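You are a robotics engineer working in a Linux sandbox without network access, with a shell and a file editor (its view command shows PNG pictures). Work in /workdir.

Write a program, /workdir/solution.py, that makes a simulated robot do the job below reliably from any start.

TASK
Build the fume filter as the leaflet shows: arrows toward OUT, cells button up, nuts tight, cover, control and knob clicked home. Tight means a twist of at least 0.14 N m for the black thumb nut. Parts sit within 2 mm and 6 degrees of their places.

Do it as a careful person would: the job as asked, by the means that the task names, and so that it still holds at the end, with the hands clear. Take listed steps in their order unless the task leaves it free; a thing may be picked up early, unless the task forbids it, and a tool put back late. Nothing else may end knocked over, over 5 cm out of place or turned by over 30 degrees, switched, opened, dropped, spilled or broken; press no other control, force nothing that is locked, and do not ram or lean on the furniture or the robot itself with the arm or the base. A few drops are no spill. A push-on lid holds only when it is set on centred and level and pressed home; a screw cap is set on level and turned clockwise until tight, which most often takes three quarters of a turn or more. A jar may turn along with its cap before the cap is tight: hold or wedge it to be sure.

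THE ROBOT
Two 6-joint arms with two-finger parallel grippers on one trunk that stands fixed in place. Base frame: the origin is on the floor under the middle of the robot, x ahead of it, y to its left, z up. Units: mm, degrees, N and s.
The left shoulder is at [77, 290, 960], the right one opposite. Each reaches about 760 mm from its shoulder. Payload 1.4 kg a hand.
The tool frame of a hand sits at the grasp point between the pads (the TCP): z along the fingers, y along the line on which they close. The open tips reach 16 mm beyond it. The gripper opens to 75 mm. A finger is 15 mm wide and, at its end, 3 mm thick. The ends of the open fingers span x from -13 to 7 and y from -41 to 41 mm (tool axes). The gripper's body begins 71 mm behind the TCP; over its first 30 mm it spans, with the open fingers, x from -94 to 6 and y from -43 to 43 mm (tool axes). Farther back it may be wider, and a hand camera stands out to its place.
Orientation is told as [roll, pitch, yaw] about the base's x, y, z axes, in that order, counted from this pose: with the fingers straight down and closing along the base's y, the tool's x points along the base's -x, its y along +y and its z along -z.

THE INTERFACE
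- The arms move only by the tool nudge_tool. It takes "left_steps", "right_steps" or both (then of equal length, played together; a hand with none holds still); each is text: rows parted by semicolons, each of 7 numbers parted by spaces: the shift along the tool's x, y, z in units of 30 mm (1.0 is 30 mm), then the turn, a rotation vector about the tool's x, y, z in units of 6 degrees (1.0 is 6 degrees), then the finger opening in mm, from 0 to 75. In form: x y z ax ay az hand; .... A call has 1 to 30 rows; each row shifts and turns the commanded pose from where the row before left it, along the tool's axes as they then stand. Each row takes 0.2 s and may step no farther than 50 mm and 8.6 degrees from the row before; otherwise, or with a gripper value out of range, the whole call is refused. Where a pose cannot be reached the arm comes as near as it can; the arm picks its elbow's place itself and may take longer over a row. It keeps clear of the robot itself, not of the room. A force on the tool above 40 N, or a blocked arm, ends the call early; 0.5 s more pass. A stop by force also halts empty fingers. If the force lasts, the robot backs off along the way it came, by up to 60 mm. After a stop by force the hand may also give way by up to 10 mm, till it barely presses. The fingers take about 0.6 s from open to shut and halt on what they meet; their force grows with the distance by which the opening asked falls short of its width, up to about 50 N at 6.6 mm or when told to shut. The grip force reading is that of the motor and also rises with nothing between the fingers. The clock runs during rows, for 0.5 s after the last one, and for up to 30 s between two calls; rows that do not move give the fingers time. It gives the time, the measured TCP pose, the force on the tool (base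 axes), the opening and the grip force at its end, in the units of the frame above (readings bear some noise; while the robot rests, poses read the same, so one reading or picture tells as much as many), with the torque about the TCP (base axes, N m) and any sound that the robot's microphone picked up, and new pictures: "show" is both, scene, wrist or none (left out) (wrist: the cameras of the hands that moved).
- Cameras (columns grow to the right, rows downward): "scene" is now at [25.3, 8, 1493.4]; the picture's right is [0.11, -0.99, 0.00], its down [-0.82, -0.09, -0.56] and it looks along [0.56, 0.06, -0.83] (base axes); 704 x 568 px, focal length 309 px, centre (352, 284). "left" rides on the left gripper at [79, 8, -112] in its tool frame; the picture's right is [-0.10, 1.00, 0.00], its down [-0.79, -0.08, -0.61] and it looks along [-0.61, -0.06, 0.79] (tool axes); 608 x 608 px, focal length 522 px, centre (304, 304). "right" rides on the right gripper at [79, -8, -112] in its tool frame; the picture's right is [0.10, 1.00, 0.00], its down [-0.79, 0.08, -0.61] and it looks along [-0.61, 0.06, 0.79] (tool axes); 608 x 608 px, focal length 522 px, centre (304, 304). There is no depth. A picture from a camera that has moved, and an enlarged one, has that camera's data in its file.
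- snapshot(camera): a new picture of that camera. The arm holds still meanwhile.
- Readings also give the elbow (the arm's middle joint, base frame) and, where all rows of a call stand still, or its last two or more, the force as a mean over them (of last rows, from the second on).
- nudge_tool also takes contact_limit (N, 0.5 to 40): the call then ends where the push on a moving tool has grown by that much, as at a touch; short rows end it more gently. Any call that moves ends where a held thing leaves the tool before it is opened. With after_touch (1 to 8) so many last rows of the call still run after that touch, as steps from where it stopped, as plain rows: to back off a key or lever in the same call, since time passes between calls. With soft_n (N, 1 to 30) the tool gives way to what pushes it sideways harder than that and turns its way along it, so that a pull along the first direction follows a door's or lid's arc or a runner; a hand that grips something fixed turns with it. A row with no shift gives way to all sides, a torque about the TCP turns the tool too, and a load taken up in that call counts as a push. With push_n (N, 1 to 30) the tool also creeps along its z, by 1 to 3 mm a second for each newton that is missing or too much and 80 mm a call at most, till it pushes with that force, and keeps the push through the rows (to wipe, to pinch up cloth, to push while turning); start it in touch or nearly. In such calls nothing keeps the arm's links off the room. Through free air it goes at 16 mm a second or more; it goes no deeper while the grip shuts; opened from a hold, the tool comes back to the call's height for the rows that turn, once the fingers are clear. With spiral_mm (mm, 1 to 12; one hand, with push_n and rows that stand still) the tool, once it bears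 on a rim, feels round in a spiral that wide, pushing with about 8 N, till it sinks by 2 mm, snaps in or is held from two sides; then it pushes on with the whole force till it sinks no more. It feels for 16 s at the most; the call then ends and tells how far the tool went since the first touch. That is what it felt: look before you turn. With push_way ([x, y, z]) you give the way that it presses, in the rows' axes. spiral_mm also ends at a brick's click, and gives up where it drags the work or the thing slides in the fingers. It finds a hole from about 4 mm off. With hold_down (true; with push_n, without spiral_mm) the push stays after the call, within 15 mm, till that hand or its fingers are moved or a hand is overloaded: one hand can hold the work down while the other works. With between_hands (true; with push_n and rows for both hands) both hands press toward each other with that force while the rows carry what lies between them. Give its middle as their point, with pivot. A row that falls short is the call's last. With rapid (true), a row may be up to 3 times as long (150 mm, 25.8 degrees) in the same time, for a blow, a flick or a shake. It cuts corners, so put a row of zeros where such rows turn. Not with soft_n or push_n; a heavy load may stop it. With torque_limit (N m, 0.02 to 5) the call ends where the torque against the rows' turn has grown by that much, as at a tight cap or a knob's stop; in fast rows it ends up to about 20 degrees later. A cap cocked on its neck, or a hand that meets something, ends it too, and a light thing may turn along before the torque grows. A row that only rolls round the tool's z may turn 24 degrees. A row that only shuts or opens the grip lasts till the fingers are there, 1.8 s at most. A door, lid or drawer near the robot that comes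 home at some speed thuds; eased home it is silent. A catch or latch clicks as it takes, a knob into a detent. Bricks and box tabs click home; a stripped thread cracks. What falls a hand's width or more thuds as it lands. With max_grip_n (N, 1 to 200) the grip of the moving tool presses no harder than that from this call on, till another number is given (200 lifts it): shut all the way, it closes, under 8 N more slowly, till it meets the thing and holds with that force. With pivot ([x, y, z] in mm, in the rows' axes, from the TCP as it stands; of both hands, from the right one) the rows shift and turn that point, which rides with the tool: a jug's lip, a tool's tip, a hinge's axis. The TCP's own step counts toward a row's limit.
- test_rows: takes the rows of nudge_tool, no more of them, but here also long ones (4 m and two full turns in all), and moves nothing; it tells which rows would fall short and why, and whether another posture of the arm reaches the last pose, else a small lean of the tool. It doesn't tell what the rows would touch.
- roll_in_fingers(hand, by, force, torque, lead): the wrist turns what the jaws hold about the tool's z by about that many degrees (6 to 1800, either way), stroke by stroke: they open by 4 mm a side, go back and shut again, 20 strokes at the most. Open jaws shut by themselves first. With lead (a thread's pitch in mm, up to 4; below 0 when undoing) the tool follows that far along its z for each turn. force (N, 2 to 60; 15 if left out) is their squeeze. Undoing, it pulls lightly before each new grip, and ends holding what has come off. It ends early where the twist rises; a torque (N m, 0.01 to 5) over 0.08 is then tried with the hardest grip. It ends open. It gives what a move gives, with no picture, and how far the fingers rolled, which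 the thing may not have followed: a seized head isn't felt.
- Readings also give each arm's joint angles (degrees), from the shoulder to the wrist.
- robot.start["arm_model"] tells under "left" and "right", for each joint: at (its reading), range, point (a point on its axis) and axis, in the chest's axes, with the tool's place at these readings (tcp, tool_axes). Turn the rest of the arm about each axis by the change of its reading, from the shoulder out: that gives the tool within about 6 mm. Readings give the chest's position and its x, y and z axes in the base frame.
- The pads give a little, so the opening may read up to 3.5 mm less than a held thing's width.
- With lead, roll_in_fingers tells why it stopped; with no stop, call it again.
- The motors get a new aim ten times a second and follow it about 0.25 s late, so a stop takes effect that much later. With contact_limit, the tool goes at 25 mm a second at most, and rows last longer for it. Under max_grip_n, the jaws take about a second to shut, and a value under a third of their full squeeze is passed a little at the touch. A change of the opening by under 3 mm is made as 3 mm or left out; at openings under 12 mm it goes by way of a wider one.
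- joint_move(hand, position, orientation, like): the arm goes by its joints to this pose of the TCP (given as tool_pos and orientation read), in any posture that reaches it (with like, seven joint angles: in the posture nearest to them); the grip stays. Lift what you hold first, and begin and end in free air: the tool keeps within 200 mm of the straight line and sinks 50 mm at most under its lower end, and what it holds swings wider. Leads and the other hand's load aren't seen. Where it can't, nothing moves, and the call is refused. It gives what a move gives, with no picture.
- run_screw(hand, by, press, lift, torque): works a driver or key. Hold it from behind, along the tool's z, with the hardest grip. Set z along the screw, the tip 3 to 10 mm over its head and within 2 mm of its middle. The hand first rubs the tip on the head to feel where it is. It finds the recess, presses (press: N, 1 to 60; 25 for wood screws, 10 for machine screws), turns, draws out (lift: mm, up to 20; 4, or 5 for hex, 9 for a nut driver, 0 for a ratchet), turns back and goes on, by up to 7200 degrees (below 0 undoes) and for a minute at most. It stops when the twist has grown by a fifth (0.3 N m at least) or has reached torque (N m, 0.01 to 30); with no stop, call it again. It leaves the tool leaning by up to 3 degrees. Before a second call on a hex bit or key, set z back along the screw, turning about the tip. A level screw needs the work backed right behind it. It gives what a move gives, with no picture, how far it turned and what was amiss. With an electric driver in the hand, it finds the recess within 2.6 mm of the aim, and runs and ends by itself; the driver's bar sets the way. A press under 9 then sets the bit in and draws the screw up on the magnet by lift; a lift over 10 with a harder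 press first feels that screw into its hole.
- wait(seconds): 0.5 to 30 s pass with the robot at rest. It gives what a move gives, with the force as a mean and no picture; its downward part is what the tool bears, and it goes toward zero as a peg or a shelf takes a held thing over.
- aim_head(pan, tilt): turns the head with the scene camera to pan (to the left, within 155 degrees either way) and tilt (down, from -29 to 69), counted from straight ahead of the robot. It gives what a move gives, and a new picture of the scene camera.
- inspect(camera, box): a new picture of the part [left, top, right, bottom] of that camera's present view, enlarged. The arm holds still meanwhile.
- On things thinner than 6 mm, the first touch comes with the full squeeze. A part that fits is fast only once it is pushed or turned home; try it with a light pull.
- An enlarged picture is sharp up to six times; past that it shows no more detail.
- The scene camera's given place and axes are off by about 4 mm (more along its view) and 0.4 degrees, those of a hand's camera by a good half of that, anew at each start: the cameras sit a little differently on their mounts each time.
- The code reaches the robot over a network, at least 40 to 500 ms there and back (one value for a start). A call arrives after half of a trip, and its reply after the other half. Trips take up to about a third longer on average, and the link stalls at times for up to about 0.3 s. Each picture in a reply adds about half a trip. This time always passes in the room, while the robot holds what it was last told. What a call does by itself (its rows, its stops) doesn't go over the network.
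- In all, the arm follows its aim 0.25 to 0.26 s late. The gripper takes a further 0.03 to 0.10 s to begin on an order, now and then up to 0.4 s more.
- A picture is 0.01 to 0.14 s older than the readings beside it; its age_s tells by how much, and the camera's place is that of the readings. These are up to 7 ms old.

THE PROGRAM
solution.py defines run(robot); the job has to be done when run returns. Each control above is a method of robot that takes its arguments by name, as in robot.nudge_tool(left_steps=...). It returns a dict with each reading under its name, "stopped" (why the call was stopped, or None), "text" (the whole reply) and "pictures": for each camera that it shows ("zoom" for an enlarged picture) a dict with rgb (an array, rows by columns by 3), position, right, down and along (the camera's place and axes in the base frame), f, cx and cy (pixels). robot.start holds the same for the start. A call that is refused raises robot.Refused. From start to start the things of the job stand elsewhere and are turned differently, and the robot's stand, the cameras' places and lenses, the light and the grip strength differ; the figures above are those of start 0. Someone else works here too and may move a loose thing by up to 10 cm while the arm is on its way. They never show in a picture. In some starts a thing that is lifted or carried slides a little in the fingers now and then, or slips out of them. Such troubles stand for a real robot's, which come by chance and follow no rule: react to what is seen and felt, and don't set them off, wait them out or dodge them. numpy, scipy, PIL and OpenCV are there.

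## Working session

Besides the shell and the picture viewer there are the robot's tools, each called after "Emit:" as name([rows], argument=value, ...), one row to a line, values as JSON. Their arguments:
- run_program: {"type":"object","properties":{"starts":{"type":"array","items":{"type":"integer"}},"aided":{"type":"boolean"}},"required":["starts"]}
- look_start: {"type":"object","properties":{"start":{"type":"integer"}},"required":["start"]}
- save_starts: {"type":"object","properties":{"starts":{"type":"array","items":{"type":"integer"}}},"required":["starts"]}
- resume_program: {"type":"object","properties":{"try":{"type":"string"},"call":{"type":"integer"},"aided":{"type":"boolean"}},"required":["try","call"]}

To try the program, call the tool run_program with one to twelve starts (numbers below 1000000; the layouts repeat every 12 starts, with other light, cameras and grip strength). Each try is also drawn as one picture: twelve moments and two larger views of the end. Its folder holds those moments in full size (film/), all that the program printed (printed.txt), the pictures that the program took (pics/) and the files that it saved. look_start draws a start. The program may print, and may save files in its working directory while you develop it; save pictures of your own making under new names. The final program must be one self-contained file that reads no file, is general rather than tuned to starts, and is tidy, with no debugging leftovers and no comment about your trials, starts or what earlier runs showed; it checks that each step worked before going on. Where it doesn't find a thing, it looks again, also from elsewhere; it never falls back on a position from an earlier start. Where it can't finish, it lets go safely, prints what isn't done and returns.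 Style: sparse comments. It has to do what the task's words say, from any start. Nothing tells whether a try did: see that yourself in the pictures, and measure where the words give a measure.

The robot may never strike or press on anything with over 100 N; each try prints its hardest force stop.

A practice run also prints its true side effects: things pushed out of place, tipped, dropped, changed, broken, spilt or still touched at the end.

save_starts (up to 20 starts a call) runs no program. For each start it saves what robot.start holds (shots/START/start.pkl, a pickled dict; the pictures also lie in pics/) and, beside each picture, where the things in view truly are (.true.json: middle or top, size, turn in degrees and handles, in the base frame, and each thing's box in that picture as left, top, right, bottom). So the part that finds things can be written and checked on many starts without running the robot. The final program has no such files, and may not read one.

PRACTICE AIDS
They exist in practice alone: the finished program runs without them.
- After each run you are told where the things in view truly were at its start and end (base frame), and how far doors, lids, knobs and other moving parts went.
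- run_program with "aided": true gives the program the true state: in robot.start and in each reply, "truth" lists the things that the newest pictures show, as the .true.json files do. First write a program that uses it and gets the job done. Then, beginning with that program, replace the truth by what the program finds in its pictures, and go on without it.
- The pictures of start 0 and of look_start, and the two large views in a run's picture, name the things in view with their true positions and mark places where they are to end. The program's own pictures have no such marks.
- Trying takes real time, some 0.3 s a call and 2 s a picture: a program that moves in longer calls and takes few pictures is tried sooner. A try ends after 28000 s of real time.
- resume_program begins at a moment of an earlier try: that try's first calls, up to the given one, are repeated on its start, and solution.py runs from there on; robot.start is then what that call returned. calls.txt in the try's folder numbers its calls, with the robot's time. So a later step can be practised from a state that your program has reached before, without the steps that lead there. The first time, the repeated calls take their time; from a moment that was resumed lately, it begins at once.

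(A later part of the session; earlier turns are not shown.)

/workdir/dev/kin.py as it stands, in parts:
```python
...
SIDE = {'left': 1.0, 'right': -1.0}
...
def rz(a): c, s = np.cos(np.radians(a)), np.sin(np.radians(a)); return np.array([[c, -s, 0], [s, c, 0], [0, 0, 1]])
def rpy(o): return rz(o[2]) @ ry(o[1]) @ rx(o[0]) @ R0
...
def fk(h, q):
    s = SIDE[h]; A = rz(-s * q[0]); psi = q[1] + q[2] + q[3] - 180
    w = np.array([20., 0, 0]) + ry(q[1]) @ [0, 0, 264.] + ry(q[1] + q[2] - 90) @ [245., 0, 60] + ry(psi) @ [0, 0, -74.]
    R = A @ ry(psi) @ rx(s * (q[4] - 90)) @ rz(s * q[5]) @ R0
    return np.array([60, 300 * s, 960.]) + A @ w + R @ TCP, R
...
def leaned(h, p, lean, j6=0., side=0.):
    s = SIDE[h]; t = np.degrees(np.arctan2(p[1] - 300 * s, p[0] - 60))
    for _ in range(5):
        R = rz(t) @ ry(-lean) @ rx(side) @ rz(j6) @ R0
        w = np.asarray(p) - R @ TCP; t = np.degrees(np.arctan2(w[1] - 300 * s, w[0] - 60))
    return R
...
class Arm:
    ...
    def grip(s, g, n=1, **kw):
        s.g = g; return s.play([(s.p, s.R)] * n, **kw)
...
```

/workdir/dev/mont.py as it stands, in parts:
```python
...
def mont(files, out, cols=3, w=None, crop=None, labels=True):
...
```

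View /tmp/a.png

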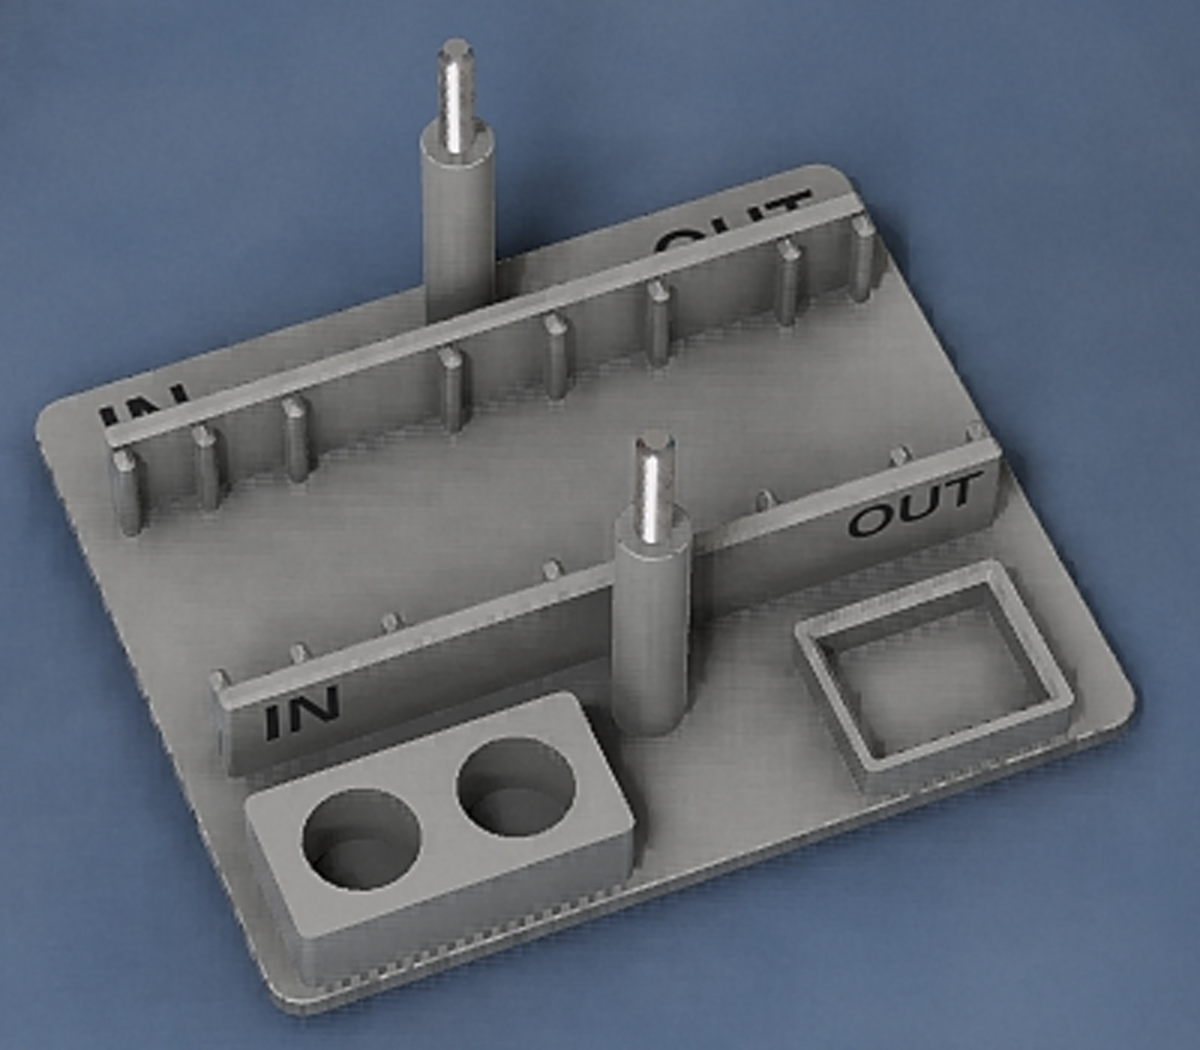

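```bash
cd /workdir; cat > dev/ba.py <<'EOF'
# parametric bundle adjustment of part geometry (dev only)
import sys; sys.path.insert(0,'/workdir/dev')
from kin import *
import cv2, glob
from scipy.ndimage import gaussian_filter1d
class View:
    def __init__(s,pic):
        s.rgb=pic['rgb'];s.p=np.array(pic['position'],float)
        M=np.array([pic['right'],pic['down'],pic['along']],float).T;u,_,vt=np.linalg.svd(M);s.R=u@vt
        s.f=pic['f'];s.c=np.array([pic['cx'],pic['cy']])-0.5
        s.im=cv2.GaussianBlur(s.rgb.astype(np.float32),(0,0),0.7)
    def proj(s,X,p=None,R=None):
        d=(X-(s.p if p is None else p))@(s.R if R is None else R); return s.c+s.f*d[:,:2]/d[:,2:]
def loadpic(f):
    p=json.load(open(f[:-4]+'.json'));p['rgb']=cv2.imread(f)[:,:,::-1].copy();return p
class M:
    def __init__(s): s.L=[];s.B=[];s.C=[];s.S=[]
    def line(s,a,b,n=8,tr=0.08):
        a,b=np.array(a,float),np.array(b,float);t=np.linspace(tr,1-tr,n)[:,None]
        s.L.append(np.hstack([a+(b-a)*t,np.tile((b-a)/np.linalg.norm(b-a),(n,1))]))
    def rect(s,cx,cy,w,d,z,n=8,tr=0.1):
        c=[(cx-w/2,cy-d/2,z),(cx+w/2,cy-d/2,z),(cx+w/2,cy+d/2,z),(cx-w/2,cy+d/2,z)]
        for i in range(4): s.line(c[i],c[(i+1)%4],n,tr)
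    def circle(s,cx,cy,z,r,n=24):
        a=np.arange(n)*2*np.pi/n
        s.L.append(np.c_[cx+r*np.cos(a),cy+r*np.sin(a),np.full(n,z),-np.sin(a),np.cos(a),0*a])
    def box(s,cx,cy,w,d,z0,z1): s.B.append(([cx-w/2,cy-d/2,z0],[cx+w/2,cy+d/2,z1]))
    def cyl(s,cx,cy,z0,z1,r,n=8):
        s.C.append((cx,cy,z0,z1,r))
        if n: s.S.append((cx,cy,z0,z1,r,n))
    def samples(s,eye):
        L=list(s.L)
        for cx,cy,z0,z1,r,n in s.S:
            e=eye[:2]-[cx,cy];a=np.arctan2(e[1],e[0]);b=np.arccos(min(r/np.linalg.norm(e),1))
            for sg in(1,-1):
                z=z0+(z1-z0)*np.linspace(.15,.85,n);L.append(np.c_[np.full(n,cx+r*np.cos(a+sg*b)),np.full(n,cy+r*np.sin(a+sg*b)),z,0*z,0*z,0*z+1])
        A=np.vstack(L);return A[:,:3],A[:,3:]
    def visible(s,eye,P,eps=0.25):
        d=P-eye;hid=np.zeros(len(P),bool);d=np.where(np.abs(d)<1e-9,1e-9,d)
        for lo,hi in s.B:
            t0=(np.array(lo)+eps-eye)/d;t1=(np.array(hi)-eps-eye)/d
            a=np.minimum(t0,t1).max(1);b=np.maximum(t0,t1).min(1);hid|=(a<b)&(a<1)&(b>0)
        for cx,cy,z0,z1,r in s.C:
            e=eye[:2]-[cx,cy];A=(d[:,:2]**2).sum(1);B=d[:,:2]@e;C=e@e-(r-eps)**2;D=B*B-A*C;q=np.sqrt(np.maximum(D,0))
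            t0=(z0+eps-eye[2])/d[:,2];t1=(z1-eps-eye[2])/d[:,2]
            a=np.maximum((-B-q)/A,np.minimum(t0,t1));b=np.minimum((-B+q)/A,np.maximum(t0,t1));hid|=(D>0)&(a<b)&(a<1)&(b>0)
        return ~hid
def normals(v,P,T,p,R):
    u=v.proj(P,p,R);t=v.proj(P+0.01*T,p,R)-u;t/=np.linalg.norm(t,axis=1,keepdims=True)+1e-12
    return u,np.c_[-t[:,1],t[:,0]],t
def profile(v,u,n,t,L):
    s=np.arange(-L-2,L+2.01,0.5);acc=0
    for k in(-2,-1,0,1,2):
        g=(u[:,None]+n[:,None]*s[None,:,None]+t[:,None]*k).astype(np.float32)
        acc=acc+cv2.remap(v.im,g[...,0],g[...,1],cv2.INTER_LINEAR,borderMode=cv2.BORDER_REPLICATE)/5
    d=np.linalg.norm(gaussian_filter1d(acc,1.2,axis=1,order=1),axis=2)*2
    return s[4:-4],d[:,4:-4]
def match(v,u,n,t,sig):
    s,d=profile(v,u,n,t,np.ceil(3*sig)+1)
    pk=(d[:,1:-1]>d[:,:-2])&(d[:,1:-1]>=d[:,2:]);m=d[:,1:-1]
    off=s[1:-1]+0.25*(d[:,:-2]-d[:,2:])/np.minimum(d[:,:-2]-2*m+d[:,2:],-1e-6)
    w=pk*(m**2/(m**2+6**2))*np.sqrt(np.minimum(m,30)/30)*np.exp(-np.where(pk,off,0)**2/2/sig**2)
    W=w.sum(1);return (w*np.where(pk,off,0)).sum(1)/(W+1e-9),W/(W+0.1)
def coarse(v,u,n,rad,step=2):
    im=cv2.GaussianBlur(v.im,(0,0),step*0.8);gx=cv2.Sobel(im,-1,1,0)/8;gy=cv2.Sobel(im,-1,0,1)/8
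    J=np.dstack([(gx*gx).sum(2),(gx*gy).sum(2),(gy*gy).sum(2)]);H,W=J.shape[:2]
    g=np.arange(-rad,rad+1,step);X=np.clip(u[:,0,None,None]+g[None,None,:],0,W-1).astype(int);Y=np.clip(u[:,1,None,None]+g[None,:,None],0,H-1).astype(int)
    j=J[Y,X];a,b=n[:,0,None,None],n[:,1,None,None]
    nn=j[...,0]*a*a+2*j[...,1]*a*b+j[...,2]*b*b;tt=j[...,0]+j[...,2]
    sc=((nn/(tt+1e-6))**4*tt/(tt+4)).mean(0);k=np.unravel_index(sc.argmax(),sc.shape);return np.array([g[k[1]],g[k[0]]]),sc.max()
def moved(p,R,x,c):
    Q=Rot.from_rotvec(x[3:]).as_matrix();return c+Q@(p-c)+x[:3],Q@R
def inview(v,u):
    H,W=v.rgb.shape[:2];return (u[:,0]>4)&(u[:,0]<W-5)&(u[:,1]>4)&(u[:,1]<H-5)
def adjust(model,par,groups,sigs,free=(),prior=(30,0.1)):
    # groups: dicts with views, p, R (camera in the part's frame)
    for sig in sigs:
        m=model(par);ms=[model({**par,k:par[k]+0.01}) for k in free];K=len(free)
        Hs=np.eye(K)*0.5;bs=np.zeros(K);keep=[]
        for g in groups:
            P,T=m.samples(g['p']);vis=m.visible(g['p'],P);dP=[(x.samples(g['p'])[0]-P)/0.01 for x in ms]
            Js=[];rs=[]
            for v in g['views']:
                u,n,t=normals(v,P,T,g['p'],g['R']);ok=vis&inview(v,u)
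                if 'mask' in g: ok&=g['mask'](v,u)
                if ok.sum()<3: continue
                u,n,t=u[ok],n[ok],t[ok];r,w=match(v,u,n,t,sig)
                d=(P[ok]-g['p'])@g['R'];G=np.c_[n*v.f/d[:,2:],-(n*d[:,:2]).sum(1)*v.f/d[:,2]**2]@g['R'].T
                J=np.c_[-G,-np.cross(P[ok],G)];J=np.hstack([J]+[(G*x[ok]).sum(1,keepdims=True) for x in dP])
                Js.append(J*np.sqrt(w)[:,None]);rs.append(r*np.sqrt(w));g['w']=w.mean();g['rms']=np.sqrt((w*r*r).sum()/w.sum())
            J=np.vstack(Js);r=np.concatenate(rs);A=J[:,:6].T@J[:,:6]+np.diag([1/prior[0]**2]*3+[1/prior[1]**2]*3)*g.get('stiff',1)
            B=J[:,:6].T@J[:,6:];Ai=np.linalg.inv(A);a=J[:,:6].T@r
            Hs+=J[:,6:].T@J[:,6:]-B.T@Ai@B;bs+=J[:,6:].T@r-B.T@Ai@a;keep.append((Ai,a,B))
        dx=np.linalg.solve(Hs,bs) if K else np.zeros(0)
        for k,x in zip(free,dx): par[k]+=x
        for g,(Ai,a,B) in zip(groups,keep): g['p'],g['R']=moved(g['p'],g['R'],Ai@(a-B@dx),np.zeros(3))
    return np.sqrt(np.diag(np.linalg.inv(Hs))) if K else None
def group(pics,centre,yaw,z=740):
    vs=[View(p) for p in pics];Q=rz(yaw);return dict(views=vs,p=Q.T@(vs[0].p-[centre[0],centre[1],z]),R=Q.T@vs[0].R)
def rough(m,g,rad,step=2):
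    v=g['views'][0];P,T=m.samples(g['p']);u,n,t=normals(v,P,T,g['p'],g['R']);ok=m.visible(g['p'],P)&inview(v,u)
    d,sc=coarse(v,u[ok],n[ok],rad,step);c=u[ok].mean(0)
    a=np.r_[(c-v.c)/v.f,1];b=np.r_[(c+d-v.c)/v.f,1];Q=Rot.align_vectors([a/np.linalg.norm(a)],[b/np.linalg.norm(b)])[0].as_matrix()
    g['R']=g['R']@Q;return d,sc
def overlay(m,g,k=0,z=1):
    v=g['views'][k];P,T=m.samples(g['p']);ok=m.visible(g['p'],P);u,n,t=normals(v,P,T,g['p'],g['R'])
    im=cv2.resize(v.rgb,None,fx=z,fy=z,interpolation=cv2.INTER_CUBIC)
    for a,b in zip(u[ok],t[ok]):
        a=(a+.5)*z-.5
        if np.abs(a).max()<5000: cv2.line(im,tuple(((a-2*b)*16).astype(int).tolist()),tuple(((a+2*b)*16).astype(int).tolist()),(255,0,0),1,cv2.LINE_AA,4)
    return im
BASE=dict(pt=4,yc=9,wo=29,wi=26,wh=25,wl=68,py=42,pr=6,ph=57,sr=3,st=80,sr2=2,hx=-42.5,hy=-46,hw=56,hd=27,hh=21,bx=13,br=9.3,kx=43,ky=-46,kw=37,kd=30,kh=11,kiw=33,kid=26,px=0,yc2=9,bcx=-42.5,bcy=-46)
def base(p):
    m=M();g=lambda k:p[k]
    m.rect(0,0,150,126,p['pt'],16,.06);m.rect(0,0,150,126,0,16,.06);m.box(0,0,150,126,0,p['pt'])
    for s in(1,-1):
        y=p['yc']+s*(p['wo']+p['wi'])/2;d=p['wo']-p['wi'];m.box(0,y,2*p['wl'],d,0,p['wh'])
        for yy in(p['wo'],p['wi']): m.line((-p['wl'],p['yc']+s*yy,p['wh']),(p['wl'],p['yc']+s*yy,p['wh']),20,.03)
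        for e in(1,-1):
            m.line((e*p['wl'],y-d/2,p['wh']),(e*p['wl'],y+d/2,p['wh']),1,.5)
            m.line((e*p['wl'],p['yc']+s*p['wo'],p['pt']),(e*p['wl'],p['yc']+s*p['wo'],p['wh']),5)
        y=p['yc2']+s*p['py'];m.cyl(p['px'],y,0,p['ph'],p['pr'],12);m.cyl(p['px'],y,p['ph'],p['st']-1,p['sr'],8)
        m.circle(p['px'],y,p['ph'],p['pr']);m.circle(p['px'],y,p['st'],p['sr2'],12)
        m.circle(p['bcx']+s*p['bx'],p['bcy'],p['hh'],p['br'],28)
    m.box(p['hx'],p['hy'],p['hw'],p['hd'],0,p['hh']);m.rect(p['hx'],p['hy'],p['hw'],p['hd'],p['hh'],10)
    m.box(p['kx'],p['ky'],p['kw'],p['kd'],0,p['kh']);m.rect(p['kx'],p['ky'],p['kw'],p['kd'],p['kh']);m.rect(p['kx'],p['ky'],p['kiw'],p['kid'],p['kh'])
    return m
EOF
cat > dev/ba_base.py <<'EOF'
from ba import *; from mont import mont
G=[];par=dict(BASE);m=base(par)
for s in range(12):
    t=json.load(open(f'/workdir/runs/004_start{s}/truth.json'))[0][0]
    g=group([loadpic(sorted(glob.glob(f'/workdir/runs/004_start{s}/pics/*_zoom.png'))[0])],t['centre'],t['yaw']);g['stiff']=100
    print(s,rough(m,g,30));G.append(g)
L=pickle.load(open('/workdir/runs/008_start8/log.pkl','rb'))
for i,l in enumerate(L[1:45],1):
    for h in SIDE:
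        if h in l[2]['pictures']:
            g=group([l[2]['pictures'][h],L[i+1][2]['pictures']['zoom'],L[i+2][2]['pictures']['zoom']],[502,67],-98)
            def mask(v,u):
                H,W=v.rgb.shape[:2];d=cv2.erode(cv2.GaussianBlur(v.im.max(2),(0,0),3),np.ones((3,3)))
                return d[np.clip(u[:,1],0,H-1).astype(int),np.clip(u[:,0],0,W-1).astype(int)]>55
            g['mask']=mask
            print(h,rough(m,g,60,3));vs=g['views'];g['views']=vs[:1];adjust(base,par,[g],[6,6,5,4,3,3,2,2,1.5,1.5]);g['views']=vs[1:];G.append(g)
adjust(base,par,G,[4,3,3,2,2,2])
sd=adjust(base,par,G,[3,3,2.5,2,2,2,1.5,1.5,1.5,1.2,1.2,1,1,1],list(par))
print({k:(round(v,2),round(s,2)) for (k,v),s in zip(par.items(),sd)});print([(round(g['w'],2),round(g['rms'],2)) for g in G])
m=base(par);mont([overlay(m,G[i]) for i in(0,12,13,16,19,23)],'/tmp/m1.png',3,608)
pickle.dump((par,[{k:v for k,v in g.items() if k!='mask'} for g in G]),open('/tmp/base_ba.pkl','wb'))
EOF
cd dev; time python3 ba_base.py 2>&1 | sed 's/np.float64//g;s/np.float32//g'
```

```text
0 (array([10, -6]), (0.77748425079149))
1 (array([14, -4]), (0.6808771390576089))
2 (array([0, 0]), (0.7725595493857246))
3 (array([-6,  6]), (0.7366183206173701))
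4 (array([-2, 10]), (0.7425412708459169))
5 (array([-10,  -8]), (0.7569024528015743))
6 (array([0, 2]), (0.77360026446948))
7 (array([ 2, -4]), (0.8016430444162131))
8 (array([26,  4]), (0.7707149799640922))
9 (array([16,  0]), (0.7766296475389699))
10 (array([ -8, -12]), (0.7510914451178667))
11 (array([-12,   6]), (0.7030898404012724))
left (array([6, 0]), (0.6493793488811188))
left (array([ 3, -3]), (0.5923880202824613))
left (array([-3, -3]), (0.6000112341354549))
left (array([-3,  6]), (0.541788425792571))
left (array([-3,  0]), (0.6289835455561908))
left (array([6, 0]), (0.6413524080026383))
left (array([3, 6]), (0.5831246547841511))
right (array([6, 9]), (0.6347689416305146))
right (array([15,  9]), (0.6539659712541213))
right (array([18, -3]), (0.5571023820145345))
right (array([12,  6]), (0.665610115857171))
right (array([ 0, 12]), (0.625363226126058))
right (array([9, 9]), (0.6171244953868391))
right (array([ 6, 15]), (0.6336450062587794))
{'pt': ((3.64), (0.06)), 'yc': ((10.02), (0.02)), 'wo': ((29.89), (0.01)), 'wi': ((25.49), (0.01)), 'wh': ((23.95), (0.06)), 'wl': ((67.45), (0.02)), 'py': ((41.95), (0.01)), 'pr': ((6.01), (0.01)), 'ph': ((54.37), (0.06)), 'sr': ((2.99), (0.01)), 'st': ((78.13), (0.07)), 'sr2': ((1.97), (0.01)), 'hx': ((-41.98), (0.02)), 'hy': ((-46.91), (0.02)), 'hw': ((56.17), (0.03)), 'hd': ((28.13), (0.03)), 'hh': ((19.05), (0.06)), 'bx': ((13.0), (0.01)), 'br': ((9.33), (0.01)), 'kx': ((44.26), (0.02)), 'ky': ((-45.82), (0.03)), 'kw': ((35.36), (0.04)), 'kd': ((28.99), (0.05)), 'kh': ((10.17), (0.06)), 'kiw': ((31.29), (0.04)), 'kid': ((24.95), (0.04)), 'px': ((0.05), (0.02)), 'yc2': ((9.99), (0.03)), 'bcx': ((-41.96), (0.02)), 'bcy': ((-46.91), (0.02))}
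[((0.87), (0.31)), ((0.87), (0.29)), ((0.87), (0.37)), ((0.84), (0.36)), ((0.85), (0.4)), ((0.85), (0.4)), ((0.86), (0.38)), ((0.87), (0.34)), ((0.88), (0.38)), ((0.87), (0.31)), ((0.87), (0.33)), ((0.87), (0.34)), ((0.83), (0.34)), ((0.73), (0.59)), ((0.85), (0.45)), ((0.8), (0.46)), ((0.82), (0.43)), ((0.85), (0.49)), ((0.8), (0.61)), ((0.85), (0.34)), ((0.73), (0.58)), ((0.83), (0.55)), ((0.78), (0.52)), ((0.87), (0.41)), ((0.83), (0.54)), ((0.79), (0.51))]
real	0m22.188s
user	0m21.463s
sys	0m0.821s
```

View /tmp/m1.png

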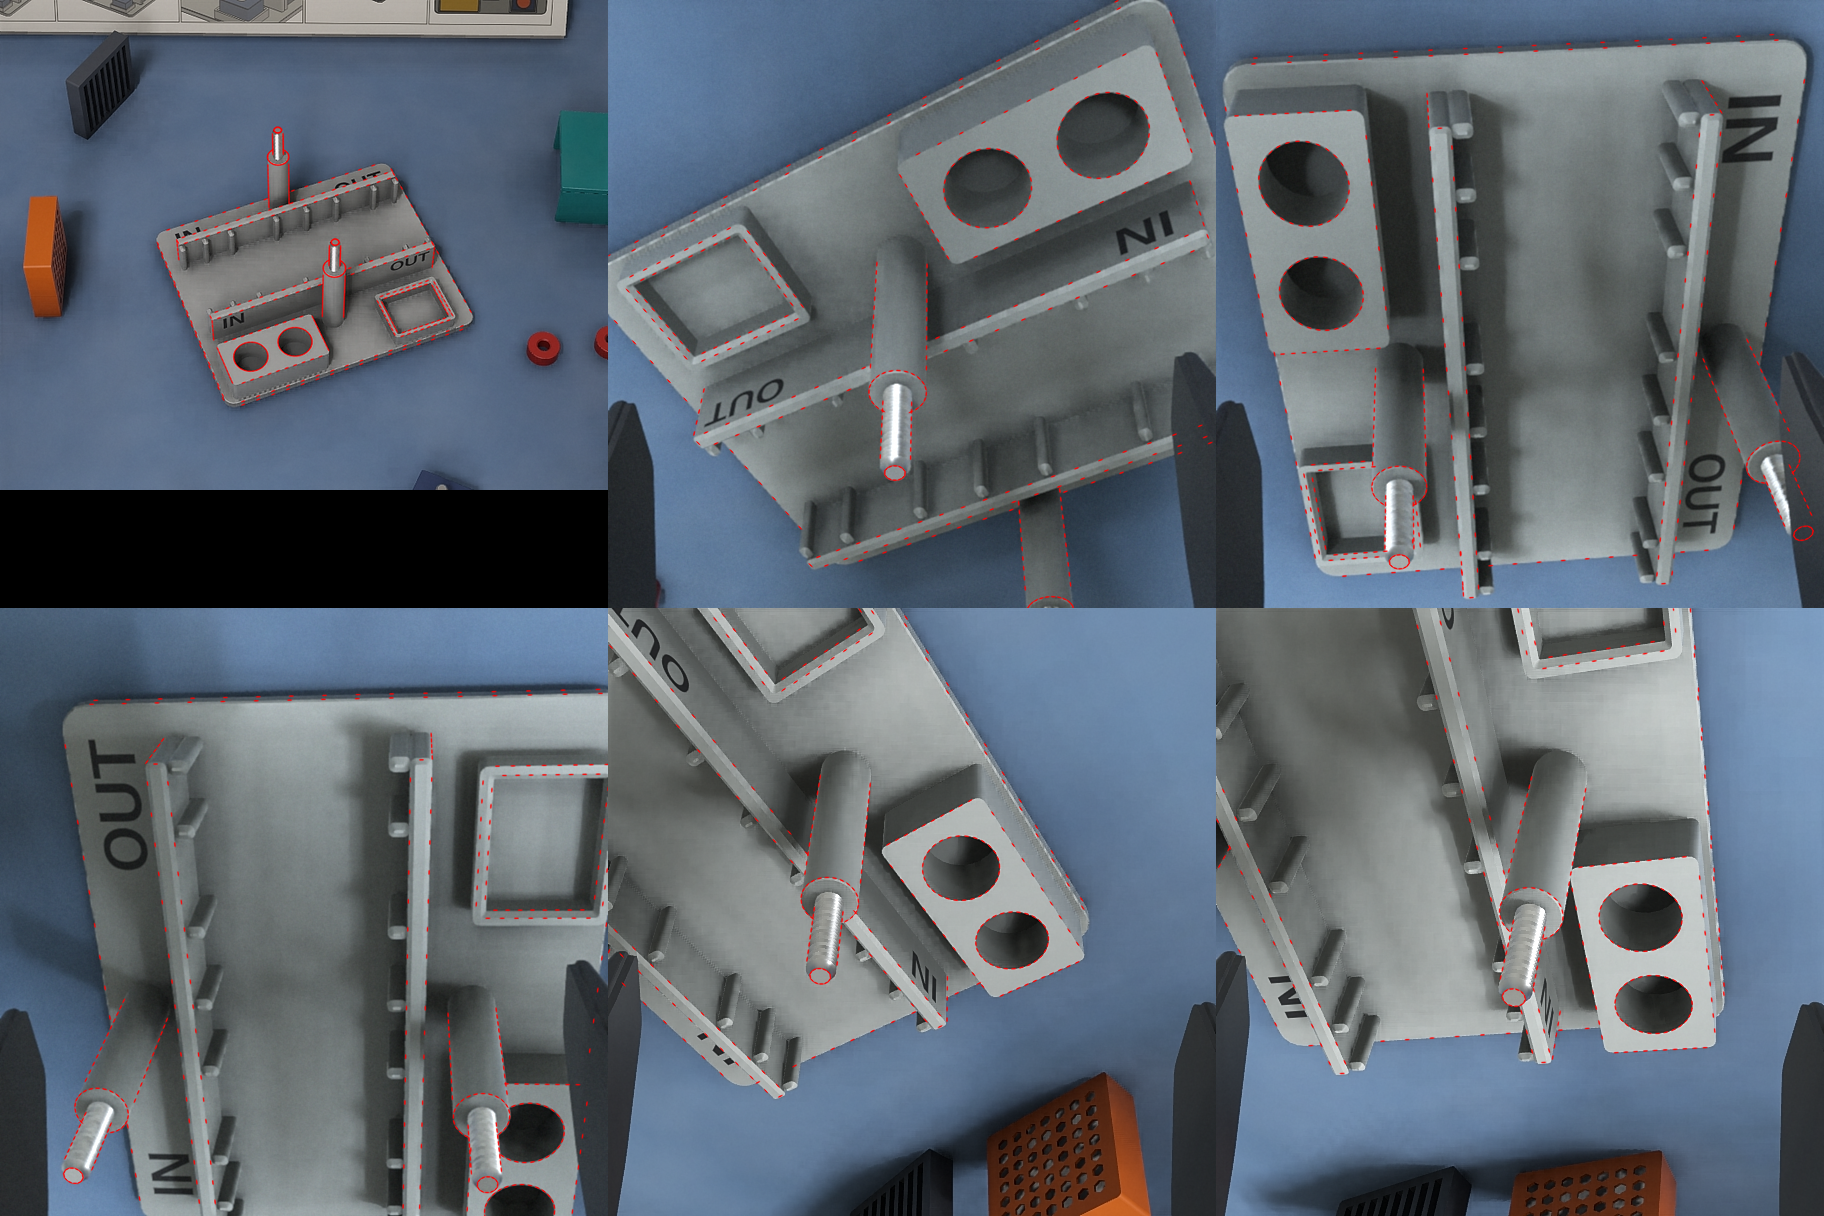

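```bash
cd /workdir/dev; python3 - <<'EOF'
from ba import *; from mont import mont
par,G=pickle.load(open('/tmp/base_ba.pkl','rb'))
def crop(g,k,X,r=60,z=5):
    v=g['views'][k];u=v.proj(np.array([X],float),g['p'],g['R'])[0].astype(int)
    im=cv2.copyMakeBorder(v.rgb,300,300,300,300,0)[u[1]+300-r:u[1]+300+r,u[0]+300-r:u[0]+300+r]
    im=np.clip((im.astype(float)-30)*1.4,0,255).astype(np.uint8)
    return cv2.resize(im,None,fx=z,fy=z,interpolation=cv2.INTER_CUBIC)
mont([crop(G[13],0,(-60,-14,20)),crop(G[13],0,(-60,34,20)),crop(G[12],0,(60,-58,5)),crop(G[16],0,(62,-14,20)),crop(G[12],0,(20,33,15)),crop(G[12],0,(0,-32,75))],'/tmp/m1.png',3)
EOF
```

```text
(no output)
```

View /tmp/m1.png

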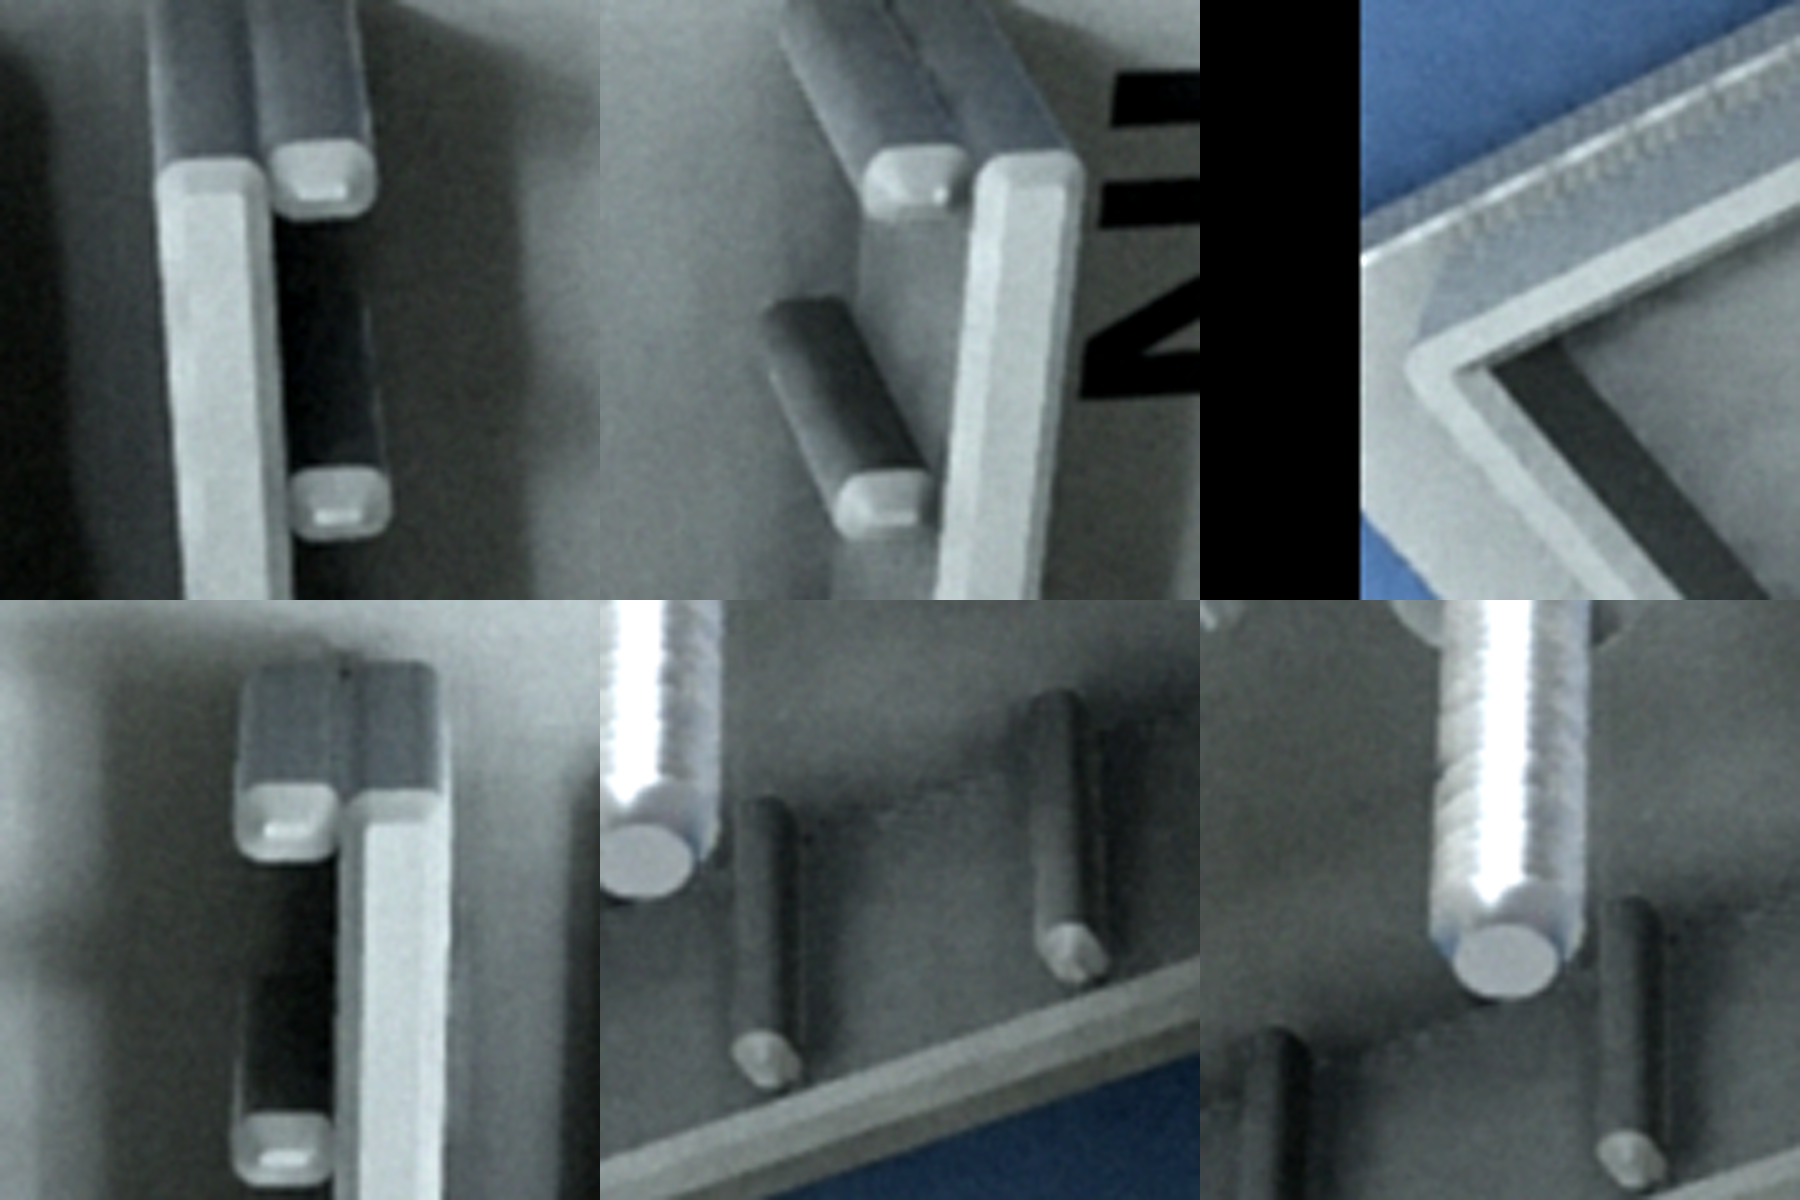

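```bash
cd /workdir/dev; cat > ba_base2.py <<'EOF'
from ba import *; from mont import mont
import ba
par,G=pickle.load(open('/tmp/base_ba.pkl','rb'))
dz=80-par['st']
for k in('pt','wh','ph','st','hh','kh'): par[k]+=dz
for g in G: g['p'][2]+=dz
def mask(v,u):
    H,W=v.rgb.shape[:2];d=cv2.erode(cv2.GaussianBlur(v.im.max(2),(0,0),3),np.ones((3,3)))
    return d[np.clip(u[:,1],0,H-1).astype(int),np.clip(u[:,0],0,W-1).astype(int)]>45
for g in G[12:]: g['mask']=mask
X=np.cumsum([0,13.6,15.6,27.6,18.6,18.6,23.6,13.6])-65.6
par.update({'r%d'%i:x for i,x in enumerate(X)});par.update(rw=3,rd=21,rh=24.5,pb=1.5,pw=150,pd=126,wt=26.5,wt2=28.9,wh2=26.6,kh2=11)
def model(p):
    m=M()
    m.rect(0,0,p['pw'],p['pd'],p['pt'],16,.06);m.rect(0,0,p['pw'],p['pd'],p['pb'],16,.06);m.box(0,0,p['pw'],p['pd'],0,p['pt'])
    for s in(1,-1):
        y=p['yc']+s*(p['wo']+p['wi'])/2;d=p['wo']-p['wi'];m.box(0,y,2*p['wl'],d,0,p['wh']);m.box(0,y,2*p['wl']-2,d-2,0,p['wh2'])
        for yy in(p['wo'],p['wi']): m.line((-p['wl'],p['yc']+s*yy,p['wh']),(p['wl'],p['yc']+s*yy,p['wh']),20,.03)
        for yy in(p['wt'],p['wt2']): m.line((-p['wl'],p['yc']+s*yy,p['wh2']),(p['wl'],p['yc']+s*yy,p['wh2']),20,.03)
        for e in(1,-1):
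            m.line((e*p['wl'],y-d/2,p['wh']),(e*p['wl'],y+d/2,p['wh']),1,.5)
        for i in range(8):
            y0,y1=p['yc']+s*p['rd'],p['yc']+s*p['wi'];m.box(p['r%d'%i],(y0+y1)/2,p['rw'],abs(y1-y0),0,p['rh'])
            for e in(1,-1): m.line((p['r%d'%i]+e*p['rw']/2,y0,p['rh']),(p['r%d'%i]+e*p['rw']/2,y1,p['rh']),2,.35)
            m.line((p['r%d'%i]-p['rw']/2,y0,p['rh']),(p['r%d'%i]+p['rw']/2,y0,p['rh']),1,.5)
        y=p['yc2']+s*p['py'];m.cyl(p['px'],y,0,p['ph'],p['pr'],12);m.cyl(p['px'],y,p['ph'],p['st']-1,p['sr'],8)
        m.circle(p['px'],y,p['ph'],p['pr']);m.circle(p['px'],y,p['st'],p['sr2'],12)
        m.circle(p['bcx']+s*p['bx'],p['bcy'],p['hh'],p['br'],28)
    m.box(p['hx'],p['hy'],p['hw'],p['hd'],0,p['hh']);m.rect(p['hx'],p['hy'],p['hw'],p['hd'],p['hh'],10)
    m.box(p['kx'],p['ky'],p['kw'],p['kd'],0,p['kh2']);m.rect(p['kx'],p['ky'],p['kw'],p['kd'],p['kh']);m.rect(p['kx'],p['ky'],p['kiw'],p['kid'],p['kh2'])
    return m
free=[k for k in par if k not in('st','pw','pd')]
sd=adjust(model,par,G,[2,2,2,1.5,1.5,1.5,1.2,1.2,1,1,1,.8,.8,.8],free)
print({k:round(float(par[k]),2) for k in free})
m=model(par);mont([overlay(m,G[i],0,2)[y:y+600,x:x+800] for i,x,y in((12,0,300),(13,0,50),(16,400,100),(0,300,250))],'/tmp/m1.png',2)
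EOF
python3 ba_base2.py; cd ..
cat dev/kin.py > solution.py; cat >> solution.py <<'EOF'
def go(robot):
    A = {h:Arm(robot,h) for h in SIDE}
    A['right'].go([280,-330,960], rpy([0,0,-10]))
    a=A['left']
    b=[t for t in robot.start['truth'] if t['name']=='filter base'][0]
    Q=rz(b['yaw']); post=np.array([*b['centre'][:2],740])+Q@[0,-32,45]
    R=leaned('left',post,35,0)
    a.g=50
    a.go(post+[0,0,90],R,hold=3,show='both')
    a.line(post+[0,0,0],step=10,hold=3,show='both')
    a.grip(0,n=5,show='both')
    d=np.array([-1,0,0.]);
    for i in range(5):
        r=a.line(a.p+d*25,step=8,hold=2,show='both')
    a.grip(50,n=5)
    a.line(a.p+[0,0,90],hold=3,show='both')
EOF
```

```text
{'pt': 5.59, 'yc': 10.05, 'wo': 29.92, 'wi': 25.5, 'wh': 25.86, 'wl': 67.78, 'py': 41.96, 'pr': 6.03, 'ph': 56.2, 'sr': 3.0, 'sr2': 1.96, 'hx': -41.99, 'hy': -46.88, 'hw': 56.16, 'hd': 28.13, 'hh': 20.95, 'bx': 13.0, 'br': 9.33, 'kx': 44.23, 'ky': -45.79, 'kw': 35.27, 'kd': 28.85, 'kh': 12.01, 'kiw': 31.23, 'kid': 24.9, 'px': 0.03, 'yc2': 10.02, 'bcx': -41.97, 'bcy': -46.88, 'r0': -66.26, 'r1': -52.46, 'r2': -36.66, 'r3': -8.85, 'r4': 9.93, 'r5': 28.68, 'r6': 52.51, 'r7': 66.35, 'rw': 2.99, 'rd': 21.07, 'rh': 24.69, 'pb': 2.0, 'wt': 26.43, 'wt2': 28.95, 'wh2': 27.03, 'kh2': 12.2}
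```

View /tmp/m1.png

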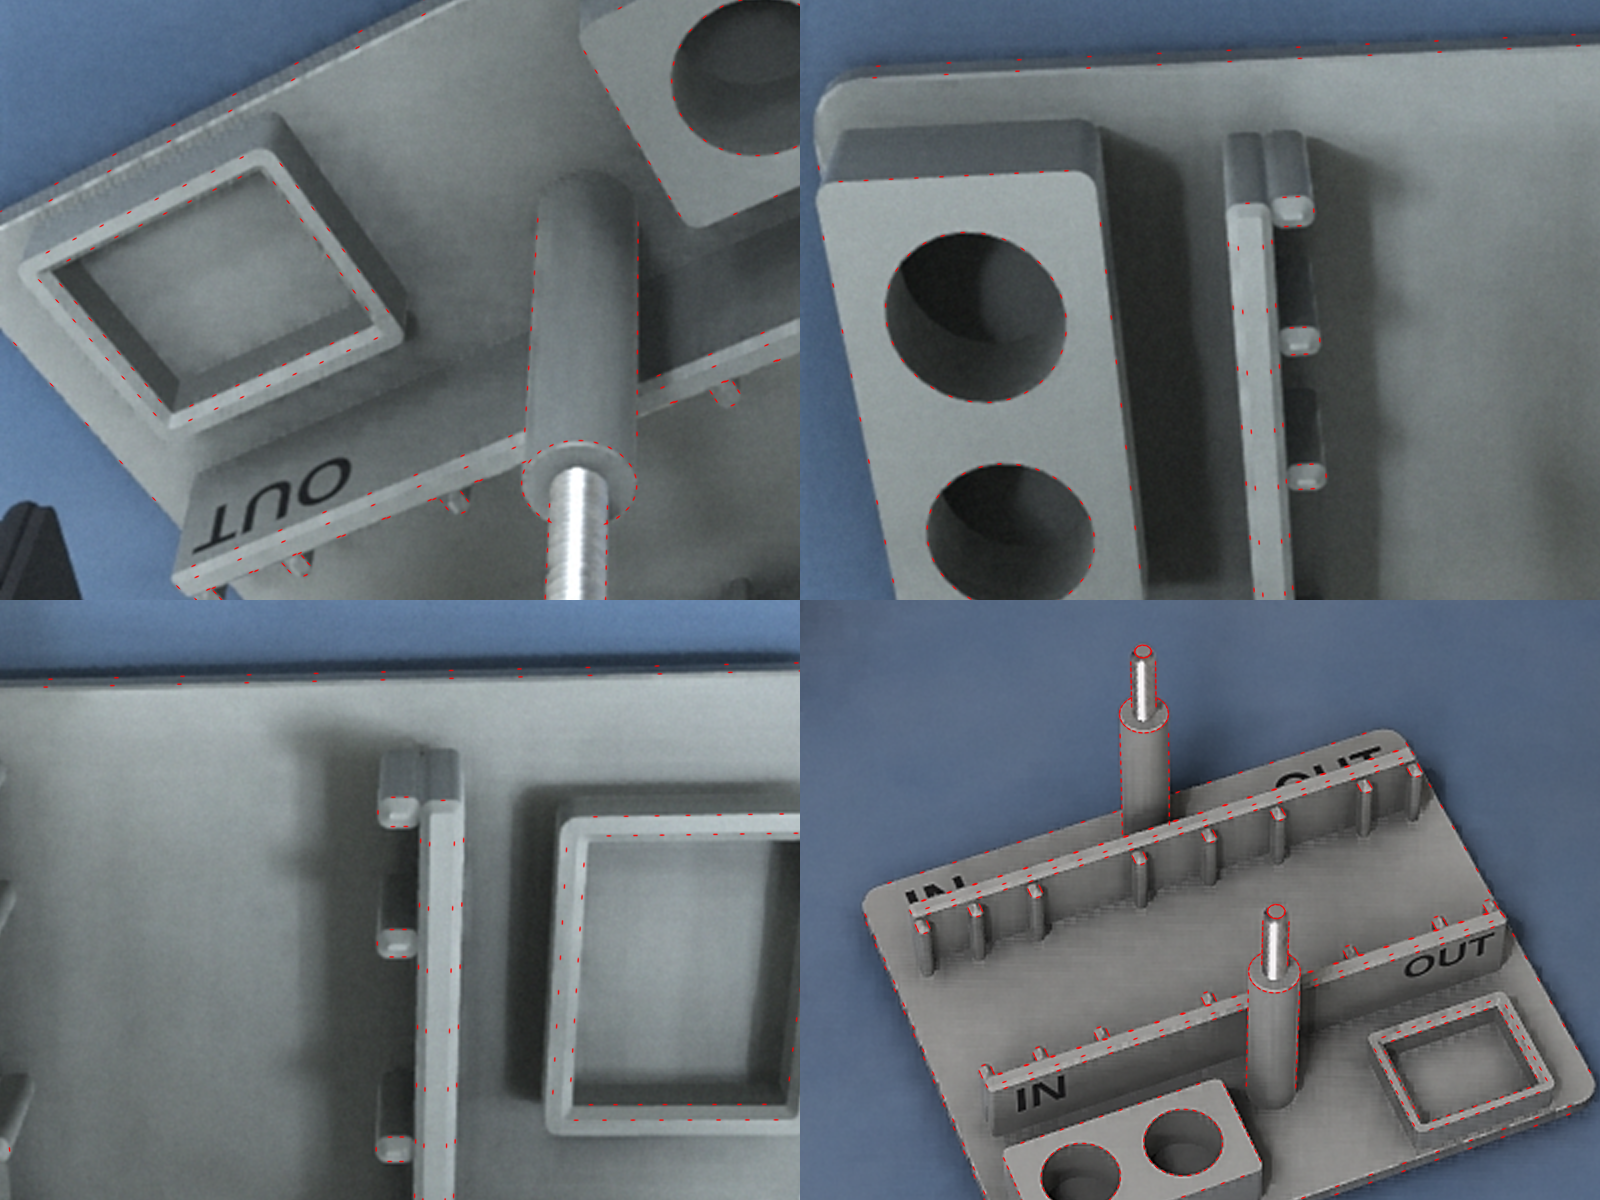

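Emit:
run_program(starts=[5], aided=true)

```text
start 5: the program ran to its end; ended at 27 s after 11 calls; force stops 0; side effects: none; picture: runs/009_start5/film.png
truly, at the start (base frame, mm): filter base middle [555.0, 21.0, 780.0], turned -59.0 degrees; filter grille middle [588.0, 335.0, 765.0], turned -75.0 degrees; dust filter middle [414.0, 207.0, 765.0], turned -108.0 degrees; pleated filter middle [658.0, 330.0, 765.0], turned -87.0 degrees; carbon cartridge middle [455.0, 289.0, 765.0], turned -56.0 degrees; carbon cartridge middle [560.0, 242.0, 765.0], turned -96.0 degrees; filter fan middle [666.0, 181.0, 765.0], turned -74.0 degrees; filter grille middle [735.0, 252.0, 765.0], turned -65.0 degrees; filter hood middle [692.0, -213.0, 764.0], turned -94.0 degrees; damper ring middle [501.0, -140.0, 744.0], turned -108.0 degrees; battery cell middle [557.0, 156.0, 758.0], turned -57.0 degrees; damper ring middle [575.0, -174.0, 744.0], turned -72.0 degrees; battery cell middle [473.0, 159.0, 758.0], turned -120.0 degrees; black thumb nut middle [576.0, -280.0, 747.0], turned -65.0 degrees; black thumb nut middle [398.0, -313.0, 747.0], turned -65.0 degrees; cell cover middle [469.0, -318.0, 752.0], turned -77.0 degrees
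truly, at the end (base frame, mm): filter base middle [461.0, 18.0, 780.0], turned -61.0 degrees; dust filter middle [414.0, 207.0, 765.0], turned -108.0 degrees; pleated filter middle [658.0, 330.0, 765.0], turned -87.0 degrees; carbon cartridge middle [455.0, 289.0, 765.0], turned -56.0 degrees; filter fan middle [666.0, 181.0, 765.0], turned -74.0 degrees; filter grille middle [735.0, 252.0, 765.0], turned -65.0 degrees; filter hood middle [692.0, -213.0, 764.0], turned -94.0 degrees; damper ring middle [501.0, -140.0, 744.0], turned -108.0 degrees; damper ring middle [575.0, -174.0, 744.0], turned -72.0 degrees; battery cell middle [473.0, 159.0, 758.0], turned -120.0 degrees; black thumb nut middle [576.0, -280.0, 747.0], turned -65.0 degrees; black thumb nut middle [398.0, -313.0, 747.0], turned -65.0 degrees; cell cover middle [469.0, -318.0, 752.0], turned -77.0 degrees; speed control middle [385.0, -71.0, 755.0], turned -99.0 degrees; speed knob middle [375.0, -17.0, 747.0], turned -112.0 degrees
```

```bash
cd /workdir
python3 - <<'EOF'
import sys; sys.path.insert(0,'/workdir/dev')
from kin import *; from mont import *
np.set_printoptions(precision=1,suppress=True)
L=pickle.load(open('/workdir/runs/009_start5/log.pkl','rb'))
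for i,l in enumerate(L[2:],2):
    h,q=l[3];r=l[2];b=[t for t in r['truth'] if t['name']=='filter base'][0]
    print(i,fk(h,q)[0],r[h+'_tool_pos'],r[h+'_orientation'],r[h+'_wrist_force'],r[h+'_opening'],r[h+'_gripper_force'],b['centre'],b['yaw'],b['tilt'],r['stopped'] or '',[x for x in r['text'].split('\n') if ':' not in x or 'sound' in x])
mont([L[i][2]['pictures']['left']['rgb'] for i in (3,4,9)]+[L[i][2]['pictures']['scene']['rgb'][100:400,200:500] for i in (3,4,9)],'/tmp/m1.png',3,500)
EOF
```

```text
2 [527.6   4.5 875. ] [519.2, 4.2, 876.4] [0.0, -34.5, -33.2] [-6.3, 4.0, -1.3] 50.0 0.2 [555.0, 21.0, 780.0] -59.0 0  []
3 [527.6   4.5 785. ] [528.5, -0.6, 798.7] [0.0, -36.3, -33.0] [-1.0, 0.0, 2.3] 50.0 0.1 [555.0, 21.0, 780.0] -59.0 0  []
4 [527.6   4.5 785. ] [529.9, 1.0, 798.7] [0.3, -36.4, -33.0] [-3.0, 1.3, 3.5] 11.0 55.1 [555.0, 21.0, 780.0] -59.0 0  []
5 [502.6   4.5 785. ] [526.8, -2.1, 799.4] [0.7, -40.1, -32.6] [8.1, -2.9, 1.4] 11.0 55.2 [555.0, 20.0, 780.0] -59.0 0  []
6 [477.6   4.5 785. ] [506.3, -1.3, 799.2] [0.7, -40.7, -31.9] [8.1, -2.6, -0.6] 11.2 55.1 [535.0, 21.0, 780.0] -60.0 0  []
7 [452.6   4.5 785. ] [481.9, -1.8, 798.8] [0.7, -40.5, -31.7] [8.0, -3.5, 0.4] 11.2 54.9 [511.0, 20.0, 780.0] -60.0 0  []
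8 [427.6   4.5 785. ] [456.6, -2.3, 799.0] [0.7, -40.7, -31.6] [7.1, -2.9, -0.1] 11.2 55.3 [486.0, 20.0, 780.0] -61.0 0  []
9 [402.6   4.5 785. ] [431.5, -3.2, 798.8] [0.5, -40.6, -31.3] [6.5, -2.7, -0.6] 11.2 54.9 [461.0, 18.0, 780.0] -61.0 0  []
10 [402.6   4.5 785. ] [409.7, 3.5, 786.1] [1.0, -35.8, -32.6] [2.3, -0.2, -0.3] 50.2 0.1 [461.0, 18.0, 780.0] -61.0 0  []
11 [402.6   4.5 875. ] [404.8, 9.2, 864.8] [1.2, -34.1, -32.7] [0.7, 1.4, -2.1] 50.2 0.1 [461.0, 18.0, 780.0] -61.0 0  []
```

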